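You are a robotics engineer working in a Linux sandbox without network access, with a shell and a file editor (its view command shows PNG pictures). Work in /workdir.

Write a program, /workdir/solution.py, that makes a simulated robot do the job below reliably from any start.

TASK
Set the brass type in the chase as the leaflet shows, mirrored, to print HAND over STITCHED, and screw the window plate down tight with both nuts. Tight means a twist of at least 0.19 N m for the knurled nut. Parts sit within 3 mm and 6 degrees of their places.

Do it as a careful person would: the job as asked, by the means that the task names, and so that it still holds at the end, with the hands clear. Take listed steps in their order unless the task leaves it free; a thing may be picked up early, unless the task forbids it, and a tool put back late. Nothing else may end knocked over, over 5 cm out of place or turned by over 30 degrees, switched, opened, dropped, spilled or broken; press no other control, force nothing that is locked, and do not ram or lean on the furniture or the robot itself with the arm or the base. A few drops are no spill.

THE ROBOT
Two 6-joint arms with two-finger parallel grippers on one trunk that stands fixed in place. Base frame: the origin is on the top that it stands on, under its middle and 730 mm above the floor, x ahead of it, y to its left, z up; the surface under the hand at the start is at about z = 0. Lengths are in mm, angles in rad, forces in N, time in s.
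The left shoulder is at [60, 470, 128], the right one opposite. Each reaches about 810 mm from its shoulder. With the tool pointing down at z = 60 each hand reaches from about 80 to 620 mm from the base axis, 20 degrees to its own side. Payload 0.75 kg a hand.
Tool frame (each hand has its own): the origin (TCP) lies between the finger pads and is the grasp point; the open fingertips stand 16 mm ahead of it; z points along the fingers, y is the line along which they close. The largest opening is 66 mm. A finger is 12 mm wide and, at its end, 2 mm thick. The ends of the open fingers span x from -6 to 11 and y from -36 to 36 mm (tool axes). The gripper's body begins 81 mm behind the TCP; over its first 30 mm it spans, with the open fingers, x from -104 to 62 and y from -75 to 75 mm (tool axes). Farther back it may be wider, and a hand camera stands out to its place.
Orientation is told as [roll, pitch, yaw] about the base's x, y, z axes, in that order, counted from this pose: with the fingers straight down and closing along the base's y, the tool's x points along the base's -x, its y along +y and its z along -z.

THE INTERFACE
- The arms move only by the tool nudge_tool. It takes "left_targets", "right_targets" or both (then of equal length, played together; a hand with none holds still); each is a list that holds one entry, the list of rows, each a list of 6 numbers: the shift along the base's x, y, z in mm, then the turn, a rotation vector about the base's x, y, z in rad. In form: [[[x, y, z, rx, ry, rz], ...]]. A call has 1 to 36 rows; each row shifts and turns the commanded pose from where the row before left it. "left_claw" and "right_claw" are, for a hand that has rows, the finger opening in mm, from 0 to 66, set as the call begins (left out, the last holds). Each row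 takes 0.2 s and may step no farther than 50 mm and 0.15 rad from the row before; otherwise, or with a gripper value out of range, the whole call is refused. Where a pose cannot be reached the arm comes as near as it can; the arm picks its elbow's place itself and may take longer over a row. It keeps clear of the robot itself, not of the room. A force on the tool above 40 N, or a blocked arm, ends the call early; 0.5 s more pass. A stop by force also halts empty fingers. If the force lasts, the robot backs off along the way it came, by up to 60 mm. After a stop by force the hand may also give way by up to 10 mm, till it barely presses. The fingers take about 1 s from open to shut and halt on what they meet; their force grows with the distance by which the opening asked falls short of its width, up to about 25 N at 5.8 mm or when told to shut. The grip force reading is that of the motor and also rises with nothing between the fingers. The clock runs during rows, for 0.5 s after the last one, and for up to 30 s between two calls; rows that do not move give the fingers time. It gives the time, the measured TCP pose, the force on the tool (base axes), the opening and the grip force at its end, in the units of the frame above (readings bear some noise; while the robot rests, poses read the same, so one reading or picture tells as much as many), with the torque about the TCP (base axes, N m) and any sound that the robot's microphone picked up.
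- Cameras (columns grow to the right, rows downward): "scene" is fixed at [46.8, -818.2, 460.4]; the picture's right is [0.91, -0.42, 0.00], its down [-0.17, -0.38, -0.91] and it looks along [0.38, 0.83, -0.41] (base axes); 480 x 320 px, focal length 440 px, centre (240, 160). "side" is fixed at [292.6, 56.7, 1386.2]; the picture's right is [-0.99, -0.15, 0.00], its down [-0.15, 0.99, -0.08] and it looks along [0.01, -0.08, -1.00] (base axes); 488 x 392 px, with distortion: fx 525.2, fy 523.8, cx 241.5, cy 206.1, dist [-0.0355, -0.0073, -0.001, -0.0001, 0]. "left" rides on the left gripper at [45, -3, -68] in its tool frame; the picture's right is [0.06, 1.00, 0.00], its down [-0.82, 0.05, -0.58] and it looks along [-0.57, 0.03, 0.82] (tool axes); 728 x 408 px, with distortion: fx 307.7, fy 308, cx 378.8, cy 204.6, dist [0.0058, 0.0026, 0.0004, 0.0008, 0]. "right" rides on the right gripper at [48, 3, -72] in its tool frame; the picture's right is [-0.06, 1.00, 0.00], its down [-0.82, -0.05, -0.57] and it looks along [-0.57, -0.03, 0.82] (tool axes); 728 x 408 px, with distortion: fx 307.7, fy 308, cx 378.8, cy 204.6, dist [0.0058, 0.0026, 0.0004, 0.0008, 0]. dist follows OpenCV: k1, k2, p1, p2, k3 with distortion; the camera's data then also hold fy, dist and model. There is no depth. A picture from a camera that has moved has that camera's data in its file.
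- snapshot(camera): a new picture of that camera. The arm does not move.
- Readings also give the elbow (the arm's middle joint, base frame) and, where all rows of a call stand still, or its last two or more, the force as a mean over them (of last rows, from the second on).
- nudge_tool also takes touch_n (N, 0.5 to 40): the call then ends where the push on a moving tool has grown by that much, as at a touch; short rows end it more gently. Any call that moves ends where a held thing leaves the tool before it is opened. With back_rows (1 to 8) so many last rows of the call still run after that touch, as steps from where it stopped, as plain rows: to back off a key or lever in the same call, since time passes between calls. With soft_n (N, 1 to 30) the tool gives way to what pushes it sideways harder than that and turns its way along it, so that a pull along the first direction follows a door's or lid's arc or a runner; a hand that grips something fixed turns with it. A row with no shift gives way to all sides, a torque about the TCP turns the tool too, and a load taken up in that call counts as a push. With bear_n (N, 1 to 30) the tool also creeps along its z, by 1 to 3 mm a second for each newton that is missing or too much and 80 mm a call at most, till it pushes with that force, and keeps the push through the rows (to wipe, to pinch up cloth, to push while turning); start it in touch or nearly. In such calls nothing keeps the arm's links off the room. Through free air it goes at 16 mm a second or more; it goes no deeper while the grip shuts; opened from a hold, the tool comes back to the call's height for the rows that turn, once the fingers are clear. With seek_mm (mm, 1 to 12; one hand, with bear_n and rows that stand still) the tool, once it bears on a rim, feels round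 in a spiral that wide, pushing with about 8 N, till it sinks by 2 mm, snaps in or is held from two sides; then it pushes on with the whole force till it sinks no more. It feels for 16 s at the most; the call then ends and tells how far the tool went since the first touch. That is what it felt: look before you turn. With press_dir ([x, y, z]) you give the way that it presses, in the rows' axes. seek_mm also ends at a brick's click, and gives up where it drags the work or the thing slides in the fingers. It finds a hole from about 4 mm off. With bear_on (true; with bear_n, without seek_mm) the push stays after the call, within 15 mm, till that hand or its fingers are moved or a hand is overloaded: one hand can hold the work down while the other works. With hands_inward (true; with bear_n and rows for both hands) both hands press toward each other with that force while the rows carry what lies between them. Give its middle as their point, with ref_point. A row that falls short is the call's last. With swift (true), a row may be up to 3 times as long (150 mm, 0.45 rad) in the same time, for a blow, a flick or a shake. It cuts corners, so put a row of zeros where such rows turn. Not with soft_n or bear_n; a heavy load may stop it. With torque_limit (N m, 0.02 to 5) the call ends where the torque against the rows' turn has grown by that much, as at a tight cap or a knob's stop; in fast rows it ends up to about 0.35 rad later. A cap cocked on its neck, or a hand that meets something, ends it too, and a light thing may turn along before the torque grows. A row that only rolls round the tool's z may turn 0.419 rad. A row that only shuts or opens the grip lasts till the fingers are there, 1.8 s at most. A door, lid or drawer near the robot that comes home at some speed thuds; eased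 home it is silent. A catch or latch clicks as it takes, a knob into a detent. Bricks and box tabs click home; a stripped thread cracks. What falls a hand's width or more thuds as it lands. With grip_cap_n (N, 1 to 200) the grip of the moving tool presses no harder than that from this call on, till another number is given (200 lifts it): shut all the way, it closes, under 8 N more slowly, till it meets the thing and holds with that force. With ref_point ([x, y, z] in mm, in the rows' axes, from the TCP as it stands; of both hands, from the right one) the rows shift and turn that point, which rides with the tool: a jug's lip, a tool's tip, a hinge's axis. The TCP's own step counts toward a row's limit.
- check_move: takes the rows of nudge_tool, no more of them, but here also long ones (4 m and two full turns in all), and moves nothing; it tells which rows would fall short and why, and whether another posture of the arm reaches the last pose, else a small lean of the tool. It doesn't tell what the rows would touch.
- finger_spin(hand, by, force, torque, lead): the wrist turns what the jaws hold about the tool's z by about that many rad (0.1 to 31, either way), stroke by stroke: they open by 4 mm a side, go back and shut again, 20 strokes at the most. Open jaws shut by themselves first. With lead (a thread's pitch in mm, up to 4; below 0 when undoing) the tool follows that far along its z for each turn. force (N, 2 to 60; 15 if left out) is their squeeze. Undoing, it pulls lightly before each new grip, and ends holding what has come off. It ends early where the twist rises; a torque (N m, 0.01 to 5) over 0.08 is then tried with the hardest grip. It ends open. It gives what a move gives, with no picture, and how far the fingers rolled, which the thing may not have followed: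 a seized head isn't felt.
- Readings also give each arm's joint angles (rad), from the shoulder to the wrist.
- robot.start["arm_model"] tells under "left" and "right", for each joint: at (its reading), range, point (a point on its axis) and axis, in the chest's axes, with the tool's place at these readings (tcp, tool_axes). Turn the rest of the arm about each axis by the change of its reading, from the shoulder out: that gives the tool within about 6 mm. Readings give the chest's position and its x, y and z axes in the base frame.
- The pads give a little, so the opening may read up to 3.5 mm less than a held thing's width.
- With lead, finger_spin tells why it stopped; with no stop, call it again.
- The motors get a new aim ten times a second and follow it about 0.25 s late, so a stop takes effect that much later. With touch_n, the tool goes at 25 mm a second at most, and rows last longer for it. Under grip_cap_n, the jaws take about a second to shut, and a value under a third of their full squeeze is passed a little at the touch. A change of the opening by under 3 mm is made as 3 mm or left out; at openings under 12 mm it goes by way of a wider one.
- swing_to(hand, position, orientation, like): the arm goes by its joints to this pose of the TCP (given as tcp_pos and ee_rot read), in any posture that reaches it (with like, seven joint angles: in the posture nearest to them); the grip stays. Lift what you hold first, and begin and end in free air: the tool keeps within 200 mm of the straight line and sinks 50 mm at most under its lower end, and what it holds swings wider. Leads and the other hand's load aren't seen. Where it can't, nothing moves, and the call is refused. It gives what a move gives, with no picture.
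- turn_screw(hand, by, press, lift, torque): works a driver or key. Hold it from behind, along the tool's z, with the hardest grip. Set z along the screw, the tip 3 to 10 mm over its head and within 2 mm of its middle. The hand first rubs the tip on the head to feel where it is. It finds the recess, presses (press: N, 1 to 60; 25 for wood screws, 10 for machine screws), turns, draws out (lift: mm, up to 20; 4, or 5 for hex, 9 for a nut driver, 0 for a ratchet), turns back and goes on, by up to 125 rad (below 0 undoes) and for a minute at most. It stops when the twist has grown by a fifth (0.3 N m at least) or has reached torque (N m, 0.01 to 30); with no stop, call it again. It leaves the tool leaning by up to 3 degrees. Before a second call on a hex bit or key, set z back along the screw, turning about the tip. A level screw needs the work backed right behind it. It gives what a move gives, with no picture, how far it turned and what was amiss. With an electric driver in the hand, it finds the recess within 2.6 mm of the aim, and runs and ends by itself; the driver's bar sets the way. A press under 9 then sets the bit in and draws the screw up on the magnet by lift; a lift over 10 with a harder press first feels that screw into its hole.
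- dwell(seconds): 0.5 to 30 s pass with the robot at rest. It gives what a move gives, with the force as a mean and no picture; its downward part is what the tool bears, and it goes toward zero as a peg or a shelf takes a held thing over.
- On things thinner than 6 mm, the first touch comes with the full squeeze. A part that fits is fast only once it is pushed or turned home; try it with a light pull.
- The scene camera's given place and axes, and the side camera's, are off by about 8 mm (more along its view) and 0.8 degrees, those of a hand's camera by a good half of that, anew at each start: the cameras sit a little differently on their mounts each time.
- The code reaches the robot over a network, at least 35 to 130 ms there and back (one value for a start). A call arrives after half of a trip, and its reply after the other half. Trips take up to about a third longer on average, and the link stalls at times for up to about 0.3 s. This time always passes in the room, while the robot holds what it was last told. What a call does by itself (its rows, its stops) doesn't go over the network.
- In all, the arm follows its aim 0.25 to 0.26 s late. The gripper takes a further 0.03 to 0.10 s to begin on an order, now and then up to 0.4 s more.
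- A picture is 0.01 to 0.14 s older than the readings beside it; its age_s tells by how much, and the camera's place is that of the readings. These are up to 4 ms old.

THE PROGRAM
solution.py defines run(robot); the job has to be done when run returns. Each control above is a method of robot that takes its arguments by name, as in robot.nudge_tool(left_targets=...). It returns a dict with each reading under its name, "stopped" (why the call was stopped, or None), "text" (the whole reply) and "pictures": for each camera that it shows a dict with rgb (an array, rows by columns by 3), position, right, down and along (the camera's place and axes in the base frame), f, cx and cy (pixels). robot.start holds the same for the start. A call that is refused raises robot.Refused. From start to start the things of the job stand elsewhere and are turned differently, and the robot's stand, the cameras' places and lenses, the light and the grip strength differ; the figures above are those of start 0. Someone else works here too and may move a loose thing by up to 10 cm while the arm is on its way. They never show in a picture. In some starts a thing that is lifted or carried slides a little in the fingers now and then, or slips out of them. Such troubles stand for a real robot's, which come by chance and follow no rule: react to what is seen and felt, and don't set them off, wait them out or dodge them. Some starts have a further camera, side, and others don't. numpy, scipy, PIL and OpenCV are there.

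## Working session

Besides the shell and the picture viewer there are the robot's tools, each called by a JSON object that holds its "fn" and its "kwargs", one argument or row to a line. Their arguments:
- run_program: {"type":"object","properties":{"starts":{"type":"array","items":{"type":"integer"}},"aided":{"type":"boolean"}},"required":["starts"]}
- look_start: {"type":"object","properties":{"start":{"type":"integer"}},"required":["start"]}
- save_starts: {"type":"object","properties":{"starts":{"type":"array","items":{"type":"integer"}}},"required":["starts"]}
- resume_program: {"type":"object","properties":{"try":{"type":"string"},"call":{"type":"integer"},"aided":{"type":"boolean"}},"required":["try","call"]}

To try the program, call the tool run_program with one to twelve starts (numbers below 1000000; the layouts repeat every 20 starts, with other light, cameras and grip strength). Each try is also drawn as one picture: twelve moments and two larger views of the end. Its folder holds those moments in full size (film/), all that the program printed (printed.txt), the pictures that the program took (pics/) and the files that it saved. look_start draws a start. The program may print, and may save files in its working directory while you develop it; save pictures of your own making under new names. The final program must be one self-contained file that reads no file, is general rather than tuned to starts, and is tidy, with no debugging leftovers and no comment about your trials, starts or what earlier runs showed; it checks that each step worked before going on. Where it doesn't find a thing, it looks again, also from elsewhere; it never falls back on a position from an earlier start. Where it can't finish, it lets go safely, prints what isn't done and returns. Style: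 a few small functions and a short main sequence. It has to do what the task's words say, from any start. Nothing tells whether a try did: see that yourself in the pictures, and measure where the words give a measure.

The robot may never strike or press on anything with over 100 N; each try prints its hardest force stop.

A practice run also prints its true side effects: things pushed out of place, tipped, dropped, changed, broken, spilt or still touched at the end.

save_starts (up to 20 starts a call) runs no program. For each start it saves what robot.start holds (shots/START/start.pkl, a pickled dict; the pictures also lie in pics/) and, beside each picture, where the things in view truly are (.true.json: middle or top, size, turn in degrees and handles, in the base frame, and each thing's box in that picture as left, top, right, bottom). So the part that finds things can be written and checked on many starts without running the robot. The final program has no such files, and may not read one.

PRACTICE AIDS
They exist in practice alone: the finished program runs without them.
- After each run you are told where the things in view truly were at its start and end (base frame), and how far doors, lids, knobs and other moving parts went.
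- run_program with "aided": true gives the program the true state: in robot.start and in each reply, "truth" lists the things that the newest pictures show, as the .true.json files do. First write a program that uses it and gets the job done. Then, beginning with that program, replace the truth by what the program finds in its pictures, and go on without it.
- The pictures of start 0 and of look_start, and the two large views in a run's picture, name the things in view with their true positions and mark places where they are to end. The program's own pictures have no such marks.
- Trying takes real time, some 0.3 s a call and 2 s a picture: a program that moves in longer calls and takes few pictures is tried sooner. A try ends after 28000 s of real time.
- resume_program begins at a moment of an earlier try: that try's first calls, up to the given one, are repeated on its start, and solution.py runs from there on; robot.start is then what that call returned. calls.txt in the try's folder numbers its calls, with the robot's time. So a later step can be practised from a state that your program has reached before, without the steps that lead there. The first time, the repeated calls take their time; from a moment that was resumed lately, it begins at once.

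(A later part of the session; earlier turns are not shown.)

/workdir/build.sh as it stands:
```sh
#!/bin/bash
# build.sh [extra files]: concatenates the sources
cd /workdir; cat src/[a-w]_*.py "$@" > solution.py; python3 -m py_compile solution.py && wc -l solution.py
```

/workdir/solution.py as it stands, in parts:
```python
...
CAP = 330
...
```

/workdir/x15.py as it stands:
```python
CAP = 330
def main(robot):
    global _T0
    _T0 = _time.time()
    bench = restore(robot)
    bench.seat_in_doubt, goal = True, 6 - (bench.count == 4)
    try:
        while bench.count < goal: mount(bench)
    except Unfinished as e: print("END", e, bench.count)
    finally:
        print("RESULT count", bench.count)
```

```bash
cd /workdir && cut -c1-200 runs/053_start84/trace.txt; ./py mkres.py 999_start76 76 0 && ./build.sh log.py res.py x15.py
```

```text
restored 4 left ['D [ 321  139   30 -101] 1.00', 'I [339  76  30   0] 1.00', 'S [314 -33  30   0] 1.00']
== N 4  t=247 view 0 real 1 cpu 1
    v0 None q 0.00 0.84/543 C [258.6  47.8  25.9 -91.4] F [1 0 1]
    v1 None q 0.00 0.85/553 C [258.5  47.8  25.9 -91.4] F [1 0 1]
   IN PLACE False [-1.6 -0.7  0.9 -0.4  0.6  1.5] q 0.19/33
   FALLEN IN False v1
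  sight v2 N [276  54  32 -91] 1.00 -> N~0.9 [274  56  33 -94] 0.63
  pick left skew 0.0 cost 6.21 direct 0 lean 0.0 op 23 x [ -0.4 -10.   -0. ] z [-0.  0. 10.]
   TROUBLE the N block is not where it was
  sight v6 N~0.9 [274  56  33 -94] 0.63 -> N [275  58  30 -92] 0.56
  pick left skew 0.0 cost 7.28 direct 1 lean None op 18 x [ 0.3 10.   0.3] z [ 3.7 -0.3  9.3]
   held v10 op 12.9 off [-0.3 -0.2  1.8  0.9  0.5  0.9]
    v11 [-6.9 -2.8 50.9 -5.5 -1.3  0.4] q 0.73 0.83/284 C [257.9  48.8  24.1 -91.6] F [ 3 -5  0]
    v12 [-5.9 -0.9 10.3 -6.5  0.5  0.3] q 0.82 0.73/316 C [255.3  47.6  24.3 -91.8] F [ 0 -1  2]
    v13 [-5.7 -1.7 10.  -6.7  0.5  0.1] q 0.85 0.74/309 C [254.9  47.5  24.1 -91.9] F [ 1 -1 -1]
    v14 [ 2.1 -0.1 -1.5 -0.5  0.4  0.1] q 0.81 0.81/292 C [254.5  46.9  25.8 -92. ] F [ 3 -5  0]
    v15 None q 0.00 0.84/453 C [258.7  47.6  26.3 -91.4] F [ 0  0 -2]
   IN PLACE True [ 0.8 -0.3 -0.4 -0.4 -0.7  0.3] q 0.80/121
RESULT count 5
END t=299 calls 34 views 16 real 85 cpu 10 mem 229
5 0 ['D']
1964 solution.py
```

{"fn": "resume_program", "kwargs": {
  "try": "051_start76",
  "call": 308,
  "aided": true
}}

```text
start 76: the program ran to its end; ended at 396 s after 59 calls; force stops 0; side effects: none; picture: runs/054_start76/film.png
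truly, at the start (base frame, mm): type chase middle [425.0, 28.0, 29.0], turned -106.0 degrees; letter a block middle [413.0, 364.0, 27.0], turned 27.0 degrees; letter c block middle [483.0, 296.0, 27.0], turned -76.0 degrees; letter d block middle [316.0, 158.0, 27.0], turned 68.0 degrees; letter d block middle [356.0, 203.0, 27.0], turned -83.0 degrees; letter e block middle [452.0, 378.0, 27.0], turned -31.0 degrees; letter h block middle [394.0, 317.0, 27.0], turned -135.0 degrees; letter h block middle [296.0, 251.0, 27.0], turned -162.0 degrees; letter i block middle [315.0, 25.0, 27.0], turned -119.0 degrees; letter n block middle [382.0, -165.0, 27.0], turned 35.0 degrees; letter s block middle [469.0, -128.0, 27.0], turned -46.0 degrees; letter t block middle [387.0, -246.0, 27.0], turned -52.0 degrees; letter t block middle [373.0, -291.0, 27.0], turned -58.0 degrees; blank spacing block middle [425.0, -127.0, 25.0], turned 23.0 degrees; blank spacing block middle [325.0, -164.0, 25.0], turned -90.0 degrees; lozenge block middle [430.0, -252.0, 27.0], turned -128.0 degrees
truly, at the end (base frame, mm): type chase middle [431.0, 23.0, 29.0], turned -107.0 degrees; letter a block middle [446.0, 10.0, 37.0], turned -107.0 degrees; letter c block middle [483.0, 296.0, 27.0], turned -76.0 degrees; letter d block middle [316.0, 158.0, 27.0], turned 68.0 degrees; letter d block middle [455.0, 39.0, 37.0], turned -107.0 degrees; letter e block middle [452.0, 378.0, 27.0], turned -31.0 degrees; letter h block middle [394.0, 317.0, 27.0], turned -135.0 degrees; letter h block middle [441.0, -4.0, 37.0], turned 73.0 degrees; letter i block middle [315.0, 25.0, 27.0], turned -119.0 degrees; letter n block middle [450.0, 24.0, 37.0], turned 73.0 degrees; letter s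 block middle [469.0, -128.0, 27.0], turned -46.0 degrees; letter t block middle [387.0, -246.0, 27.0], turned -52.0 degrees; letter t block middle [373.0, -291.0, 27.0], turned -58.0 degrees; blank spacing block middle [433.0, -33.0, 35.0], turned -107.0 degrees; blank spacing block middle [325.0, -164.0, 25.0], turned -90.0 degrees; lozenge block middle [430.0, -252.0, 27.0], turned -128.0 degrees
RESULT count 6
END t=395 calls 46 views 16 real 92 cpu 7 mem 230
```

```bash
cd /workdir && cut -c1-170 runs/054_start76/trace.txt | grep -v "^    v"; grep -n "GOLD\|GREEN" src/*.py; ./build.sh && python3 -m py_compile solution.py && awk '{ if (length($0) > m) m = length($0) } END { print "longest", m }' solution.py && grep -c "_pk\|restore\|CAP" solution.py; cp -r src src_055
```

```text
restored 5 left ['D [356 203  30 -83] 1.00']
== D 5  t=337 view 0 real 2 cpu 1
   TROUBLE it found no way there; nothing moved
   TEXT 340.1 None ['left hand out of reach, approached as far as the arm can: row 5 (row 5: the arm is stretched; short by 21.0 mm and 0.0 rad)']
  sight v0 D [356 203  30 -83] 1.00 -> None
  SEARCH ['D', '?'] near [356. 203.  30.] view 1
  sight v2 D [385 107  17 -31] 0.83 -> D [379  93  25 -31] 0.89
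  pick left skew 0.0 cost 0.66 direct 1 lean None op 28 x [ 7.8 -5.   3.8] z [-3.6  1.5  9.2]
   held v7 op 13.0 off [-0.9 -0.2 -1.3  0.5  0.5  0.3]
   IN PLACE True [ 0.1 -0.1  0.2 -0.7 -0.7 -0.1] q 0.78/109
RESULT count 6
END t=395 calls 46 views 16 real 92 cpu 7 mem 230
src/b_shapes.py:7:DARK, GOLD, RED, GREEN, LIGHT = range(5)
1835 solution.py
longest 128
0
```

{"fn": "run_program", "kwargs": {
  "starts": [88,89,90,91,92,93,94,95,96,97,98,99]
}}

```text
start 88: the program ran to its end; ended at 1241 s after 1134 calls; force stops 0; side effects: none; picture: runs/055_start88/film.png
truly, at the start (base frame, mm): type chase middle [243.0, 41.0, 29.0], turned -87.0 degrees; letter a block middle [234.0, 376.0, 27.0], turned -169.0 degrees; letter c block middle [317.0, 304.0, 27.0], turned -95.0 degrees; letter d block middle [345.0, 84.0, 27.0], turned 81.0 degrees; letter d block middle [375.0, 7.0, 27.0], turned 107.0 degrees; letter e block middle [303.0, 345.0, 27.0], turned -157.0 degrees; letter h block middle [226.0, 298.0, 27.0], turned 40.0 degrees; letter h block middle [317.0, 245.0, 27.0], turned -45.0 degrees; letter i block middle [339.0, -89.0, 27.0], turned 174.0 degrees; letter n block middle [368.0, -135.0, 27.0], turned 109.0 degrees; letter s block middle [364.0, -32.0, 27.0], turned 47.0 degrees; letter t block middle [384.0, -200.0, 27.0], turned 5.0 degrees; letter t block middle [377.0, -264.0, 27.0], turned -156.0 degrees; blank spacing block middle [309.0, -18.0, 25.0], turned -96.0 degrees; blank spacing block middle [199.0, -102.0, 25.0], turned 101.0 degrees; lozenge block middle [226.0, -223.0, 27.0], turned -87.0 degrees
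truly, at the end (base frame, mm): type chase middle [245.0, 42.0, 29.0], turned -89.0 degrees; letter a block middle [263.0, 34.0, 37.0], turned -89.0 degrees; letter c block middle [227.0, 48.0, 37.0], turned -89.0 degrees; letter d block middle [226.0, 93.0, 37.0], turned -89.0 degrees; letter d block middle [263.0, 64.0, 37.0], turned -89.0 degrees; letter e block middle [227.0, 78.0, 37.0], turned -89.0 degrees; letter h block middle [263.0, 19.0, 37.0], turned -89.0 degrees; letter h block middle [227.0, 63.0, 37.0], turned -89.0 degrees; letter i block middle [227.0, 19.0, 37.0], turned 91.0 degrees; letter n block middle [263.0, 49.0, 37.0], turned 91.0 degrees; letter s block middle [227.0, -11.0, 37.0], turned -90.0 degrees; letter t block middle [227.0, 34.0, 37.0], turned -89.0 degrees; letter t block middle [227.0, 4.0, 37.0], turned -89.0 degrees; blank spacing block middle [262.0, 94.0, 35.0], turned -89.0 degrees; blank spacing block middle [263.0, -11.0, 35.0], turned 91.0 degrees; lozenge block middle [262.0, 79.0, 37.0], turned -89.0 degrees
The type is set and both nuts are tight.

start 89: the program ran to its end; ended at 1030 s after 869 calls; force stops 0; side effects: none; picture: runs/055_start89/film.png
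truly, at the start (base frame, mm): type chase middle [250.0, 46.0, 29.0], turned -90.0 degrees; letter a block middle [326.0, 298.0, 27.0], turned 27.0 degrees; letter c block middle [348.0, 364.0, 27.0], turned -117.0 degrees; letter d block middle [351.0, 98.0, 27.0], turned 53.0 degrees; letter d block middle [313.0, 115.0, 27.0], turned -77.0 degrees; letter e block middle [282.0, 284.0, 27.0], turned -10.0 degrees; letter h block middle [252.0, 280.0, 27.0], turned -10.0 degrees; letter h block middle [350.0, 207.0, 27.0], turned 49.0 degrees; letter i block middle [376.0, 30.0, 27.0], turned -154.0 degrees; letter n block middle [233.0, -98.0, 27.0], turned -54.0 degrees; letter s block middle [185.0, -99.0, 27.0], turned 126.0 degrees; letter t block middle [381.0, -182.0, 27.0], turned 21.0 degrees; letter t block middle [223.0, -207.0, 27.0], turned -69.0 degrees; blank spacing block middle [339.0, -74.0, 25.0], turned 3.0 degrees; blank spacing block middle [187.0, -163.0, 25.0], turned -11.0 degrees; lozenge block middle [284.0, -303.0, 27.0], turned 114.0 degrees
truly, at the end (base frame, mm): type chase middle [250.0, 44.0, 29.0], turned -90.0 degrees; letter a block middle [268.0, 36.0, 37.0], turned -90.0 degrees; letter c block middle [232.0, 52.0, 37.0], turned -90.0 degrees; letter d block middle [232.0, 97.0, 37.0], turned -90.0 degrees; letter d block middle [268.0, 66.0, 37.0], turned -90.0 degrees; letter e block middle [232.0, 82.0, 37.0], turned -90.0 degrees; letter h block middle [232.0, 67.0, 37.0], turned -90.0 degrees; letter h block middle [268.0, 22.0, 37.0], turned 90.0 degrees; letter i block middle [232.0, 22.0, 37.0], turned 90.0 degrees; letter n block middle [268.0, 51.0, 37.0], turned -90.0 degrees; letter s block middle [232.0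, -8.0, 37.0], turned -90.0 degrees; letter t block middle [232.0, 37.0, 37.0], turned -90.0 degrees; letter t block middle [232.0, 7.0, 37.0], turned -90.0 degrees; blank spacing block middle [268.0, -8.0, 35.0], turned -90.0 degrees; blank spacing block middle [268.0, 96.0, 35.0], turned 89.0 degrees; lozenge block middle [268.0, 81.0, 37.0], turned -90.0 degrees
The type is set and both nuts are tight.

start 90: the program ran to its end; ended at 1079 s after 955 calls; force stops 0; side effects: none; picture: runs/055_start90/film.png
truly, at the start (base frame, mm): type chase middle [250.0, 46.0, 29.0], turned -90.0 degrees; letter a block middle [240.0, 358.0, 27.0], turned -169.0 degrees; letter c block middle [313.0, 367.0, 27.0], turned 92.0 degrees; letter d block middle [349.0, 122.0, 27.0], turned 71.0 degrees; letter d block middle [355.0, -77.0, 27.0], turned 103.0 degrees; letter e block middle [326.0, 281.0, 27.0], turned 11.0 degrees; letter h block middle [365.0, 296.0, 27.0], turned -42.0 degrees; letter h block middle [347.0, 215.0, 27.0], turned 157.0 degrees; letter i block middle [316.0, 84.0, 27.0], turned 128.0 degrees; letter n block middle [231.0, -104.0, 27.0], turned -81.0 degrees; letter s block middle [378.0, -118.0, 27.0], turned 103.0 degrees; letter t block middle [361.0, -279.0, 27.0], turned 14.0 degrees; letter t block middle [341.0, -235.0, 27.0], turned -62.0 degrees; blank spacing block middle [310.0, -91.0, 25.0], turned -164.0 degrees; blank spacing block middle [361.0, -24.0, 25.0], turned -150.0 degrees; lozenge block middle [377.0, -189.0, 27.0], turned 54.0 degrees
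truly, at the end (base frame, mm): type chase middle [250.0, 44.0, 29.0], turned -90.0 degrees; letter a block middle [268.0, 36.0, 37.0], turned -90.0 degrees; letter c block middle [232.0, 51.0, 37.0], turned -90.0 degrees; letter d block middle [268.0, 66.0, 37.0], turned -90.0 degrees; letter d block middle [232.0, 96.0, 37.0], turned -90.0 degrees; letter e block middle [232.0, 81.0, 37.0], turned -90.0 degrees; letter h block middle [232.0, 66.0, 37.0], turned -90.0 degrees; letter h block middle [268.0, 21.0, 37.0], turned 90.0 degrees; letter i block middle [232.0, 22.0, 37.0], turned 90.0 degrees; letter n block middle [268.0, 51.0, 37.0], turned -90.0 degrees; letter s block middle [232.0, -8.0, 37.0], turned -90.0 degrees; letter t block middle [232.0, 36.0, 37.0], turned -90.0 degrees; letter t block middle [232.0, 7.0, 37.0], turned -90.0 degrees; blank spacing block middle [268.0, 96.0, 35.0], turned 90.0 degrees; blank spacing block middle [268.0, -8.0, 35.0], turned -90.0 degrees; lozenge block middle [268.0, 6.0, 37.0], turned 90.0 degrees
The type is set and both nuts are tight.

start 91: the program ran to its end; ended at 1479 s after 1251 calls; force stops 0; side effects: none; picture: runs/055_start91/film.png
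truly, at the start (base frame, mm): type chase middle [250.0, -4.0, 29.0], turned -90.0 degrees; letter a block middle [343.0, 315.0, 27.0], turned -96.0 degrees; letter c block middle [186.0, 313.0, 27.0], turned 134.0 degrees; letter d block middle [360.0, 204.0, 27.0], turned -102.0 degrees; letter d block middle [382.0, 84.0, 27.0], turned 159.0 degrees; letter e block middle [333.0, 377.0, 9.0], turned -9.0 degrees; letter h block middle [331.0, 271.0, 27.0], turned 95.0 degrees; letter h block middle [219.0, 179.0, 27.0], turned -134.0 degrees; letter i block middle [349.0, 124.0, 27.0], turned 123.0 degrees; letter n block middle [368.0, -222.0, 27.0], turned -87.0 degrees; letter s block middle [317.0, -38.0, 27.0], turned 25.0 degrees; letter t block middle [378.0, -288.0, 27.0], turned 37.0 degrees; letter t block middle [325.0, -343.0, 27.0], turned 42.0 degrees; blank spacing block middle [191.0, -214.0, 25.0], turned -137.0 degrees; blank spacing block middle [328.0, -195.0, 25.0], turned -63.0 degrees; lozenge block middle [209.0, -343.0, 27.0], turned 102.0 degrees
truly, at the end (base frame, mm): type chase middle [249.0, -8.0, 29.0], turned -91.0 degrees; letter a block middle [267.0, -15.0, 37.0], turned -91.0 degrees; letter c block middle [231.0, 0.0, 37.0], turned -91.0 degrees; letter d block middle [232.0, 45.0, 37.0], turned -90.0 degrees; letter d block middle [267.0, 15.0, 37.0], turned -91.0 degrees; letter e block middle [232.0, 30.0, 37.0], turned -91.0 degrees; letter h block middle [231.0, 15.0, 37.0], turned 89.0 degrees; letter h block middle [267.0, -30.0, 37.0], turned 89.0 degrees; letter n block middle [267.0, 0.0, 37.0], turned -91.0 degrees; letter s block middle [231.0, -60.0, 37.0], turned -90.0 degrees; letter t block middle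 [231.0, -45.0, 37.0], turned -91.0 degrees; letter t block middle [231.0, -15.0, 37.0], turned -91.0 degrees; blank spacing block middle [268.0, 45.0, 35.0], turned 89.0 degrees; blank spacing block middle [267.0, -60.0, 35.0], turned 89.0 degrees; lozenge block middle [267.0, -45.0, 37.0], turned -91.0 degrees; lozenge block middle [268.0, 29.0, 37.0], turned 89.0 degrees
The type is set and both nuts are tight.

start 92: the program ran to its end; ended at 1175 s after 1050 calls; force stops 0; side effects: none; picture: runs/055_start92/film.png
truly, at the start (base frame, mm): type chase middle [303.0, 10.0, 29.0], turned 92.0 degrees; letter a block middle [212.0, 353.0, 27.0], turned -29.0 degrees; letter c block middle [282.0, 392.0, 27.0], turned 107.0 degrees; letter d block middle [185.0, 238.0, 27.0], turned 44.0 degrees; letter d block middle [251.0, 212.0, 27.0], turned 72.0 degrees; letter e block middle [358.0, 358.0, 27.0], turned -20.0 degrees; letter h block middle [370.0, 320.0, 27.0], turned -163.0 degrees; letter h block middle [215.0, 93.0, 27.0], turned 113.0 degrees; letter i block middle [331.0, 185.0, 27.0], turned -11.0 degrees; letter n block middle [379.0, 135.0, 27.0], turned 19.0 degrees; letter s block middle [383.0, -45.0, 27.0], turned -15.0 degrees; letter t block middle [243.0, -251.0, 27.0], turned -126.0 degrees; letter t block middle [287.0, -233.0, 27.0], turned -93.0 degrees; blank spacing block middle [238.0, 15.0, 25.0], turned -173.0 degrees; blank spacing block middle [223.0, -53.0, 25.0], turned -55.0 degrees; lozenge block middle [235.0, -338.0, 7.0], turned 80.0 degrees
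truly, at the end (base frame, mm): type chase middle [300.0, 6.0, 29.0], turned 90.0 degrees; letter a block middle [282.0, 14.0, 37.0], turned 90.0 degrees; letter c block middle [318.0, -1.0, 37.0], turned 90.0 degrees; letter d block middle [319.0, -46.0, 37.0], turned 90.0 degrees; letter d block middle [283.0, -16.0, 37.0], turned 90.0 degrees; letter e block middle [319.0, -31.0, 37.0], turned 90.0 degrees; letter h block middle [318.0, -16.0, 37.0], turned -90.0 degrees; letter h block middle [282.0, 29.0, 37.0], turned 90.0 degrees; letter i block middle [318.0, 29.0, 37.0], turned 90.0 degrees; letter n block middle [282.0, -1.0, 37.0], turned -90.0 degrees; letter s block middle [318.0, 59.0, 37.0], turned 90.0 degrees; letter t block middle [318.0, 14.0, 37.0], turned 90.0 degrees; letter t block middle [318.0, 44.0, 37.0], turned 90.0 degrees; blank spacing block middle [283.0, -45.0, 35.0], turned -89.0 degrees; blank spacing block middle [282.0, 59.0, 35.0], turned 90.0 degrees; lozenge block middle [283.0, -31.0, 37.0], turned 90.0 degrees
The type is set and both nuts are tight.

start 93: the program ran to its end; ended at 1621 s after 1362 calls; force stops 1, the hardest at 40 N; side effects: none; picture: runs/055_start93/film.png
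truly, at the start (base frame, mm): type chase middle [254.0, 57.0, 29.0], turned -91.0 degrees; letter a block middle [376.0, 393.0, 27.0], turned 146.0 degrees; letter c block middle [331.0, 389.0, 27.0], turned 107.0 degrees; letter d block middle [377.0, 230.0, 27.0], turned 49.0 degrees; letter d block middle [356.0, 44.0, 27.0], turned 23.0 degrees; letter e block middle [275.0, 398.0, 27.0], turned 55.0 degrees; letter h block middle [359.0, 290.0, 27.0], turned -165.0 degrees; letter h block middle [261.0, 215.0, 27.0], turned 17.0 degrees; letter i block middle [204.0, 210.0, 27.0], turned -124.0 degrees; letter n block middle [387.0, -53.0, 27.0], turned -18.0 degrees; letter s block middle [242.0, -155.0, 27.0], turned 174.0 degrees; letter t block middle [361.0, -220.0, 27.0], turned 11.0 degrees; letter t block middle [323.0, -310.0, 7.0], turned 17.0 degrees; blank spacing block middle [374.0, -161.0, 25.0], turned 73.0 degrees; blank spacing block middle [371.0, 99.0, 25.0], turned 69.0 degrees; lozenge block middle [225.0, -287.0, 27.0], turned 154.0 degrees
truly, at the end (base frame, mm): type chase middle [256.0, 57.0, 29.0], turned -92.0 degrees; letter a block middle [274.0, 49.0, 37.0], turned -92.0 degrees; letter c block middle [238.0, 65.0, 37.0], turned -92.0 degrees; letter d block middle [239.0, 110.0, 37.0], turned -91.0 degrees; letter d block middle [274.0, 79.0, 37.0], turned -92.0 degrees; letter e block middle [239.0, 95.0, 37.0], turned -91.0 degrees; letter h block middle [239.0, 80.0, 37.0], turned 88.0 degrees; letter h block middle [273.0, 34.0, 37.0], turned -92.0 degrees; letter i block middle [237.0, 35.0, 37.0], turned -92.0 degrees; letter n block middle [274.0, 64.0, 37.0], turned -92.0 degrees; letter s block middle [236.0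, 5.0, 37.0], turned -92.0 degrees; letter t block middle [237.0, 20.0, 37.0], turned -92.0 degrees; letter t block middle [238.0, 50.0, 37.0], turned -92.0 degrees; blank spacing block middle [275.0, 109.0, 35.0], turned 88.0 degrees; blank spacing block middle [272.0, 4.0, 35.0], turned 88.0 degrees; lozenge block middle [273.0, 19.0, 37.0], turned 88.0 degrees
The type is set and both nuts are tight.

start 94: the program ran to its end; ended at 1363 s after 1186 calls; force stops 1, the hardest at 40 N; side effects: none; picture: runs/055_start94/film.png
truly, at the start (base frame, mm): type chase middle [341.0, 44.0, 29.0], turned -91.0 degrees; letter a block middle [413.0, 324.0, 27.0], turned 25.0 degrees; letter c block middle [416.0, 364.0, 27.0], turned 1.0 degrees; letter d block middle [442.0, 223.0, 27.0], turned -167.0 degrees; letter d block middle [338.0, 229.0, 27.0], turned -31.0 degrees; letter e block middle [369.0, 360.0, 27.0], turned -26.0 degrees; letter h block middle [377.0, 412.0, 7.0], turned 87.0 degrees; letter h block middle [421.0, 257.0, 27.0], turned 79.0 degrees; letter i block middle [447.0, 150.0, 27.0], turned 88.0 degrees; letter n block middle [404.0, -117.0, 27.0], turned -95.0 degrees; letter s block middle [462.0, -81.0, 27.0], turned -57.0 degrees; letter t block middle [438.0, -211.0, 27.0], turned -121.0 degrees; letter t block middle [430.0, -270.0, 27.0], turned 77.0 degrees; blank spacing block middle [406.0, -171.0, 25.0], turned -1.0 degrees; blank spacing block middle [451.0, 30.0, 25.0], turned 91.0 degrees; lozenge block middle [366.0, -179.0, 27.0], turned -34.0 degrees
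truly, at the end (base frame, mm): type chase middle [345.0, 56.0, 29.0], turned -90.0 degrees; letter a block middle [363.0, 48.0, 37.0], turned -90.0 degrees; letter c block middle [328.0, 63.0, 37.0], turned -90.0 degrees; letter d block middle [363.0, 78.0, 37.0], turned -90.0 degrees; letter d block middle [328.0, 108.0, 37.0], turned -90.0 degrees; letter e block middle [328.0, 93.0, 37.0], turned -90.0 degrees; letter h block middle [328.0, 78.0, 37.0], turned 90.0 degrees; letter h block middle [363.0, 33.0, 37.0], turned 90.0 degrees; letter i block middle [327.0, 33.0, 37.0], turned 90.0 degrees; letter n block middle [363.0, 63.0, 37.0], turned -90.0 degrees; letter s block middle [327.0, 3.0, 37.0], turned -90.0 degrees; letter t block middle [327.0, 18.0, 37.0], turned -90.0 degrees; letter t block middle [328.0, 48.0, 37.0], turned -90.0 degrees; blank spacing block middle [363.0, 3.0, 35.0], turned -90.0 degrees; blank spacing block middle [364.0, 108.0, 35.0], turned 90.0 degrees; lozenge block middle [363.0, 18.0, 37.0], turned -90.0 degrees
The type is set and both nuts are tight.

start 95: the program ran to its end; ended at 1203 s after 990 calls; force stops 0; side effects: none; picture: runs/055_start95/film.png
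truly, at the start (base frame, mm): type chase middle [335.0, 6.0, 29.0], turned 91.0 degrees; letter a block middle [405.0, 261.0, 27.0], turned -91.0 degrees; letter c block middle [350.0, 247.0, 27.0], turned 64.0 degrees; letter d block middle [382.0, 169.0, 27.0], turned 94.0 degrees; letter d block middle [418.0, 141.0, 27.0], turned -9.0 degrees; letter e block middle [272.0, 384.0, 7.0], turned 156.0 degrees; letter h block middle [478.0, 227.0, 27.0], turned 120.0 degrees; letter h block middle [482.0, 93.0, 27.0], turned -149.0 degrees; letter i block middle [430.0, 40.0, 27.0], turned 22.0 degrees; letter n block middle [413.0, -24.0, 27.0], turned -20.0 degrees; letter s block middle [444.0, -219.0, 27.0], turned -108.0 degrees; letter t block middle [314.0, -238.0, 27.0], turned 151.0 degrees; letter t block middle [441.0, -261.0, 27.0], turned 9.0 degrees; blank spacing block middle [430.0, -161.0, 25.0], turned 76.0 degrees; blank spacing block middle [468.0, -24.0, 25.0], turned -151.0 degrees; lozenge block middle [426.0, -313.0, 27.0], turned 130.0 degrees
truly, at the end (base frame, mm): type chase middle [335.0, 12.0, 29.0], turned 91.0 degrees; letter a block middle [317.0, 20.0, 37.0], turned 91.0 degrees; letter c block middle [353.0, 6.0, 37.0], turned 91.0 degrees; letter d block middle [354.0, -39.0, 37.0], turned 91.0 degrees; letter d block middle [318.0, -10.0, 37.0], turned 91.0 degrees; letter e block middle [354.0, -24.0, 37.0], turned 91.0 degrees; letter h block middle [317.0, 35.0, 37.0], turned -89.0 degrees; letter h block middle [354.0, -9.0, 37.0], turned 91.0 degrees; letter i block middle [353.0, 36.0, 37.0], turned 91.0 degrees; letter n block middle [318.0, 5.0, 37.0], turned 91.0 degrees; letter s block middle [352.0, 66.0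, 37.0], turned 91.0 degrees; letter t block middle [352.0, 51.0, 37.0], turned 91.0 degrees; letter t block middle [353.0, 21.0, 37.0], turned 91.0 degrees; blank spacing block middle [316.0, 65.0, 35.0], turned 91.0 degrees; blank spacing block middle [319.0, -41.0, 35.0], turned -89.0 degrees; lozenge block middle [318.0, -25.0, 37.0], turned -89.0 degrees
The type is set and both nuts are tight.

start 96: the program ran to its end; ended at 1417 s after 1187 calls; force stops 0; side effects: none; picture: runs/055_start96/film.png
truly, at the start (base frame, mm): type chase middle [425.0, 28.0, 29.0], turned -106.0 degrees; letter a block middle [413.0, 364.0, 27.0], turned 27.0 degrees; letter c block middle [483.0, 296.0, 27.0], turned -76.0 degrees; letter d block middle [316.0, 158.0, 27.0], turned 68.0 degrees; letter d block middle [356.0, 203.0, 27.0], turned -83.0 degrees; letter e block middle [452.0, 378.0, 27.0], turned -31.0 degrees; letter h block middle [394.0, 317.0, 27.0], turned -135.0 degrees; letter h block middle [296.0, 251.0, 27.0], turned -162.0 degrees; letter i block middle [315.0, 25.0, 27.0], turned -119.0 degrees; letter n block middle [382.0, -165.0, 27.0], turned 35.0 degrees; letter s block middle [469.0, -128.0, 27.0], turned -46.0 degrees; letter t block middle [387.0, -246.0, 27.0], turned -52.0 degrees; letter t block middle [373.0, -291.0, 27.0], turned -58.0 degrees; blank spacing block middle [425.0, -127.0, 25.0], turned 23.0 degrees; blank spacing block middle [325.0, -164.0, 25.0], turned -90.0 degrees; lozenge block middle [430.0, -252.0, 27.0], turned -128.0 degrees
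truly, at the end (base frame, mm): type chase middle [424.0, 31.0, 29.0], turned -105.0 degrees; letter a block middle [439.0, 18.0, 37.0], turned -105.0 degrees; letter c block middle [408.0, 42.0, 37.0], turned -105.0 degrees; letter d block middle [421.0, 86.0, 37.0], turned -105.0 degrees; letter d block middle [447.0, 47.0, 37.0], turned -105.0 degrees; letter e block middle [416.0, 71.0, 37.0], turned -105.0 degrees; letter h block middle [412.0, 57.0, 37.0], turned 75.0 degrees; letter h block middle [435.0, 4.0, 37.0], turned 75.0 degrees; letter i block middle [401.0, 13.0, 37.0], turned -105.0 degrees; letter n block middle [443.0, 33.0, 37.0], turned 75.0 degrees; letter s block middle [393.0, -15.0, 37.0], turned -105.0 degrees; letter t block middle [397.0, -1.0, 37.0], turned -105.0 degrees; letter t block middle [405.0, 28.0, 37.0], turned -105.0 degrees; blank spacing block middle [428.0, -25.0, 35.0], turned -105.0 degrees; blank spacing block middle [455.0, 77.0, 35.0], turned -105.0 degrees; lozenge block middle [451.0, 62.0, 37.0], turned -105.0 degrees
The type is set and both nuts are tight.

start 97: the program ran to its end; ended at 993 s after 926 calls; force stops 0; side effects: none; picture: runs/055_start97/film.png
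truly, at the start (base frame, mm): type chase middle [238.0, 48.0, 29.0], turned -91.0 degrees; letter a block middle [193.0, 358.0, 27.0], turned 124.0 degrees; letter c block middle [223.0, 302.0, 27.0], turned -45.0 degrees; letter d block middle [232.0, 206.0, 27.0], turned 156.0 degrees; letter d block middle [320.0, 166.0, 27.0], turned -119.0 degrees; letter e block middle [329.0, 276.0, 27.0], turned -37.0 degrees; letter h block middle [256.0, 457.0, 7.0], turned 53.0 degrees; letter h block middle [373.0, 259.0, 27.0], turned -22.0 degrees; letter i block middle [303.0, 52.0, 27.0], turned 161.0 degrees; letter n block middle [324.0, -76.0, 27.0], turned -54.0 degrees; letter s block middle [190.0, -140.0, 27.0], turned 88.0 degrees; letter t block middle [306.0, -249.0, 27.0], turned -123.0 degrees; letter t block middle [324.0, -210.0, 27.0], turned -64.0 degrees; blank spacing block middle [339.0, -159.0, 25.0], turned 163.0 degrees; blank spacing block middle [364.0, -54.0, 25.0], turned -140.0 degrees; lozenge block middle [169.0, -195.0, 27.0], turned 35.0 degrees
truly, at the end (base frame, mm): type chase middle [236.0, 45.0, 29.0], turned -91.0 degrees; letter a block middle [254.0, 37.0, 37.0], turned -92.0 degrees; letter c block middle [218.0, 53.0, 37.0], turned -91.0 degrees; letter d block middle [255.0, 67.0, 37.0], turned -92.0 degrees; letter d block middle [220.0, 98.0, 37.0], turned -91.0 degrees; letter e block middle [219.0, 83.0, 37.0], turned -92.0 degrees; letter h block middle [219.0, 68.0, 37.0], turned -92.0 degrees; letter h block middle [254.0, 22.0, 37.0], turned -92.0 degrees; letter i block middle [218.0, 23.0, 37.0], turned 89.0 degrees; letter n block middle [254.0, 52.0, 37.0], turned -92.0 degrees; letter s block middle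 [217.0, -7.0, 37.0], turned -91.0 degrees; letter t block middle [217.0, 8.0, 37.0], turned -91.0 degrees; letter t block middle [218.0, 38.0, 37.0], turned -91.0 degrees; blank spacing block middle [256.0, 97.0, 35.0], turned -92.0 degrees; blank spacing block middle [253.0, -7.0, 35.0], turned 88.0 degrees; lozenge block middle [253.0, 8.0, 37.0], turned -92.0 degrees
The type is set and both nuts are tight.

start 98: the program ran to its end; ended at 902 s after 794 calls; force stops 0; side effects: none; picture: runs/055_start98/film.png
truly, at the start (base frame, mm): type chase middle [250.0, 38.0, 29.0], turned -92.0 degrees; letter a block middle [365.0, 292.0, 27.0], turned 164.0 degrees; letter c block middle [237.0, 397.0, 12.0], turned -83.0 degrees; letter d block middle [329.0, -52.0, 27.0], turned 85.0 degrees; letter d block middle [389.0, 218.0, 27.0], turned 48.0 degrees; letter e block middle [326.0, 360.0, 27.0], turned 86.0 degrees; letter h block middle [258.0, 296.0, 27.0], turned -154.0 degrees; letter h block middle [338.0, 170.0, 27.0], turned 8.0 degrees; letter i block middle [330.0, 206.0, 27.0], turned -36.0 degrees; letter n block middle [322.0, 53.0, 27.0], turned 8.0 degrees; letter s block middle [215.0, -171.0, 27.0], turned -161.0 degrees; letter t block middle [227.0, -240.0, 27.0], turned -125.0 degrees; letter t block middle [297.0, -291.0, 27.0], turned 156.0 degrees; blank spacing block middle [365.0, 66.0, 25.0], turned 15.0 degrees; blank spacing block middle [315.0, -112.0, 25.0], turned -7.0 degrees; lozenge block middle [212.0, -308.0, 27.0], turned 66.0 degrees
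truly, at the end (base frame, mm): type chase middle [250.0, 34.0, 29.0], turned -94.0 degrees; letter a block middle [267.0, 25.0, 37.0], turned -94.0 degrees; letter c block middle [233.0, 42.0, 37.0], turned -94.0 degrees; letter d block middle [269.0, 54.0, 37.0], turned -94.0 degrees; letter d block middle [235.0, 86.0, 37.0], turned -94.0 degrees; letter e block middle [234.0, 71.0, 37.0], turned -94.0 degrees; letter h block middle [233.0, 56.0, 37.0], turned 86.0 degrees; letter h block middle [266.0, 10.0, 37.0], turned 86.0 degrees; letter i block middle [231.0, 12.0, 37.0], turned -94.0 degrees; letter n block middle [268.0, 39.0, 37.0], turned -94.0 degrees; letter s block middle [229.0, -18.0, 37.0], turned -94.0 degrees; letter t block middle [230.0, -3.0, 37.0], turned -94.0 degrees; letter t block middle [232.0, 27.0, 37.0], turned -94.0 degrees; blank spacing block middle [271.0, 85.0, 35.0], turned -94.0 degrees; blank spacing block middle [265.0, -20.0, 35.0], turned -94.0 degrees; lozenge block middle [270.0, 69.0, 37.0], turned -94.0 degrees
The type is set and both nuts are tight.

start 99: the program ran to its end; ended at 1233 s after 1038 calls; force stops 0; side effects: none; picture: runs/055_start99/film.png
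truly, at the start (base frame, mm): type chase middle [300.0, -4.0, 29.0], turned -90.0 degrees; letter a block middle [307.0, 266.0, 27.0], turned -22.0 degrees; letter c block middle [309.0, 375.0, 9.0], turned -177.0 degrees; letter d block middle [409.0, 133.0, 27.0], turned 5.0 degrees; letter d block middle [321.0, 144.0, 27.0], turned 162.0 degrees; letter e block middle [419.0, 247.0, 27.0], turned 43.0 degrees; letter h block middle [372.0, 281.0, 27.0], turned -108.0 degrees; letter h block middle [348.0, 198.0, 27.0], turned -73.0 degrees; letter i block middle [269.0, 148.0, 27.0], turned -115.0 degrees; letter n block middle [282.0, -189.0, 27.0], turned 47.0 degrees; letter s block middle [410.0, 22.0, 27.0], turned -147.0 degrees; letter t block middle [249.0, -324.0, 27.0], turned 60.0 degrees; letter t block middle [416.0, -353.0, 27.0], turned 149.0 degrees; blank spacing block middle [388.0, -20.0, 25.0], turned 157.0 degrees; blank spacing block middle [388.0, -173.0, 25.0], turned -56.0 degrees; lozenge block middle [393.0, -235.0, 27.0], turned -58.0 degrees
truly, at the end (base frame, mm): type chase middle [299.0, -7.0, 29.0], turned -92.0 degrees; letter a block middle [317.0, -15.0, 37.0], turned -92.0 degrees; letter c block middle [281.0, 1.0, 37.0], turned -92.0 degrees; letter d block middle [318.0, 15.0, 37.0], turned -92.0 degrees; letter d block middle [282.0, 45.0, 37.0], turned -92.0 degrees; letter e block middle [282.0, 31.0, 37.0], turned -92.0 degrees; letter h block middle [316.0, -30.0, 37.0], turned -92.0 degrees; letter h block middle [282.0, 16.0, 37.0], turned -92.0 degrees; letter i block middle [280.0, -29.0, 37.0], turned -92.0 degrees; letter n block middle [317.0, 0.0, 37.0], turned -92.0 degrees; letter s block middle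 [279.0, -59.0, 37.0], turned -92.0 degrees; letter t block middle [280.0, -44.0, 37.0], turned -92.0 degrees; letter t block middle [281.0, -14.0, 37.0], turned -92.0 degrees; blank spacing block middle [315.0, -60.0, 35.0], turned 87.0 degrees; blank spacing block middle [319.0, 45.0, 35.0], turned 88.0 degrees; lozenge block middle [316.0, -45.0, 37.0], turned -92.0 degrees
The type is set and both nuts are tight.
```

```bash
cd /workdir && cp solution.py solution_055.py; ls runs/055_start88 runs/055_start88/film; cat > endv.py <<'E'
import cv2, glob, numpy as np, os
A,B=[],[]
for s in range(88,100):
    f=cv2.imread(f'runs/055_start{s}/film.png'); t=f[400:600,960:1280]
    fs=sorted(glob.glob(f'runs/055_start{s}/film/*'))
    im=cv2.imread([x for x in fs if 'scene' in x or True][-1]); 
    im=cv2.resize(im,(640,427),interpolation=cv2.INTER_CUBIC); cv2.putText(im,str(s),(4,20),0,.7,(0,255,255),2); A.append(im)
cv2.imwrite('view/a.png',np.vstack([np.hstack(A[i:i+3]) for i in range(0,12,3)]))
E
./py endv.py; cat src/k_clamp.py | sed -n 1,146p
```

```text
runs/055_start88:
calls.txt
film
film.png
pics
printed.txt
solution.py

runs/055_start88/film:
00_0s.png
01_35s.png
02_85s.png
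03_142s.png
04_208s.png
05_293s.png
06_403s.png
07_564s.png
08_735s.png
09_912s.png
10_1066s.png
11_1241s.png


def set_plate(bench, seat):
    """Hook the far window over its row, then rock the plate level so that the near row and the studs pass too."""
    arm, slant = bench.arm, (0.17, 0.015)
    approach(bench, seat, (0, 0, 45))
    for firm in (3, 5, 4):
        hover(bench, seat, (-2.5, 2.5, 24, *slant), (1.5, 1.5, 4))
        arm.go(over(bench, seat, -2.5, 2.5, 17.5, *slant), pace=4)
        steps = [(-2.5, 2.5, 13.5, *slant), (-2.5, -1 - firm, 11.5, *slant), (1 + firm, -firm, 10.5, *slant),
                 (0, firm, 9.5, 0.17), (0, firm, 8.5, 0.06), (0, -firm, 7.5, 0.06), (0, -firm, 6), (0, firm, 5), (0, 0, 1)]
        for again in range(3):
            arm.push(*[over(bench, seat, *step) for step in steps], pace=3)
            watch_chase(bench, 2)
            z, _, dip = offset(bench, seat, arm.held.thing.pose)[2:5]
            tips = apply(inv(bench.chase) @ arm.pose, finger_points(arm.opening, [0]))[:, 2].min()
            if (z < 6 or z < 12 and tips < 1.5) and (again or abs(dip) < 0.055):  # it slides down the rest of the way
                let_go(arm, 66)
                return True
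            low = z - np.clip(tips - 1, -1, 4)
            steps = [(firm * np.cos(a), firm * np.sin(a), low, 0, 0, 0.012 * np.sin(2.5 * a)) for a in np.arange(13)]
            steps.append((0, 0, low - 3))
        arm.go(shift(z=12) @ arm.pose, pace=6)
    return False


WOUND, UNWOUND = -2.9, 2.95  # the last joint at the ends of a stroke
ON_TIP, NEARLY_DOWN = 6.3, 2.1  # a nut's heights over its seat
WIDE = 37  # the opening round a nut


def across(bench, seat):
    """The nut's seat, turned so that a hand over it looks across the chase with most of a stroke before it."""
    seats = [seat @ turn(Z * side * PI / 2) for side in (-1, 1)]
    return max(seats, key=lambda seat: wrap(bench.arm.winding(bench.chase @ seat) + 0.25))


def start_nut(bench, seat):
    """Press the nut lightly on its stud, and slide it about till the stud's tip takes it."""
    arm, aim = bench.arm, np.zeros(2)
    seat = across(bench, seat) @ turn(-Z * heading(arm.held.hold))
    approach(bench, seat, (0, 0, 45))
    hover(bench, seat, (0, 0, 11.5), (1.2, 1.2, 2.5))
    arm.go(over(bench, seat, 0, 0, 8), pace=2)
    for _ in range(6):
        arm.push(over(bench, seat, *aim, 5), pace=1.5)
        watch_chase(bench, 2)
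        off = offset(bench, seat, arm.held.thing.pose)
        if norm(off[:2]) < 0.9 and off[2] < ON_TIP + 1.2:
            arm.relax()
            arm.grip(WIDE)
            arm.held, bench.strokes, bench.twists = None, 0, []
            return True
        aim = 0.6 * aim - off[:2] - 0.5 * unit(off[:2])
    arm.go(shift(z=12) @ arm.pose, pace=6)
    return False


def round_nut(bench, seat, height):
    """The hand's pose round the nut. For the hardest grip the nut lies deeper in the pads, or it would slip out."""
    return bench.chase @ seat @ shift(2.2 * (height < NEARLY_DOWN), 0, 14.9 + 0.35 * height)


def surround_nut(bench, seat, height):
    """Bring the open fingers round the nut on its stud, clear of the plate; the nut's height over its seat."""
    arm = bench.arm
    roll_open(arm, arm.winding(bench.chase @ seat))
    for tries in range(10):
        view = watch_chase(bench, 8, [(MOUNTED[NUT], bench.chase @ seat @ shift(z=height))])
        pose, share, _ = max((fit(view, MOUNTED[NUT], bench.chase @ seat @ shift(z=z), [1, 1, 2, .02, .02, .0002],
                                  [(CHASES[bench.count], bench.chase)], (8, 4, 2, 2)) for z in (height, 1)),
                             key=lambda result: result[1])
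        height = offset(bench, seat, pose)[2] if share > 0.6 else height
        hand = round_nut(bench, seat, height)
        off = abs(between(np.eye(4), inv(hand) @ arm.pose))
        if (off < (1.4 + 0.15 * tries, 2.5, 1.3 + 0.2 * max(height, 0), .035, .035, .2)).all():
            arm.relax(hand)
            return height
        if off[1] > 4.5 and off[2] > 4 + height or off[1] > 9:
            arm.go(arm.pose @ shift(z=max(0, 20 - off[2])), hand @ shift(z=20), pace=12)
        else:
            arm.go(hand, pace=8)
            arm.settle(hand, 1.3)
    raise Trouble("the fingers do not get round the nut")


def roll_open(arm, angle):
    if arm.roll(angle - arm.winding(), torque_limit=0.12):
        raise Trouble("the open fingers have met something")


def grip_nut(bench, seat, height, force):
    bench.arm.take_up_sag(round_nut(bench, seat, height))
    bench.arm.grip(0, grip_cap_n=force)
    bench.strokes += 1
    if bench.arm.opening < 15:
        bench.on_stud = False
        bench.things.append(Thing(NUT, bench.chase @ seat))
        raise Trouble("the nut is not on its stud")


def tight(twists):
    """Whether the highest twists read are well over 0.19 N m, with up to 0.06 N m of them being the wrist's friction."""
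    borne = sorted(twist for twist in twists if twist > 0.15)
    return len(borne) > 2 and np.mean(borne[-3:]) > max(0.255, 0.29 - 0.001 * len(borne))


def tighten(arm, twists):
    """One stroke in short steps, noting the twists, till the nut is tight or the fingers begin to slip on it."""
    step, peak = 0.06, 0
    while arm.winding() > WOUND + 0.3 and arm.opening > 21 and not tight(twists):
        arm.roll(-step)
        twists.append(arm.reply[arm.hand + "_moment"][2])
        step, peak = 0.3 if twists[-1] < 0.1 else 0.06, max(peak, twists[-1])
        if peak > max(0.2, twists[-1] + 0.09):
            break
    arm.relax()


def screw_down(bench, seat):
    """Run the nut down with a light grip, stroke by stroke, and tighten it with the hardest; whether it is tight."""
    arm, seat, height = bench.arm, across(bench, seat), ON_TIP
    if norm(offset(bench, seat, arm.pose)[:3]) > 35:
        arm.travel(bench.chase @ seat @ shift(z=HOVER), WIDE)
        watch_chase(bench, 33)
    while not tight(bench.twists):
        height = surround_nut(bench, seat, height)
        if height < ON_TIP - 3 - 1.2 * bench.strokes:  # it takes the thread with one face only, else it slides down
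            bench.things.append(turned_over(Thing(NUT, bench.chase @ seat @ shift(z=height), 1)))
            bench.on_stud = False
            break
        if bench.strokes > 25:
            raise Unfinished("the nut does not get tight")
        if height < NEARLY_DOWN:
            grip_nut(bench, seat, height, FULL)
            tighten(arm, bench.twists)
        else:
            roll_open(arm, UNWOUND)
            grip_nut(bench, seat, height, 8)
            arm.roll(WOUND - UNWOUND, torque_limit=0.1)
            height -= 0.9
        if arm.opening < 19:
            raise Trouble("the nut has slipped from the fingers")
        arm.grip(WIDE, grip_cap_n=FULL)
    arm.go(arm.pose @ shift(z=18), arm.pose @ shift(z=HOVER), pace=14)
    return tight(bench.twists)
```

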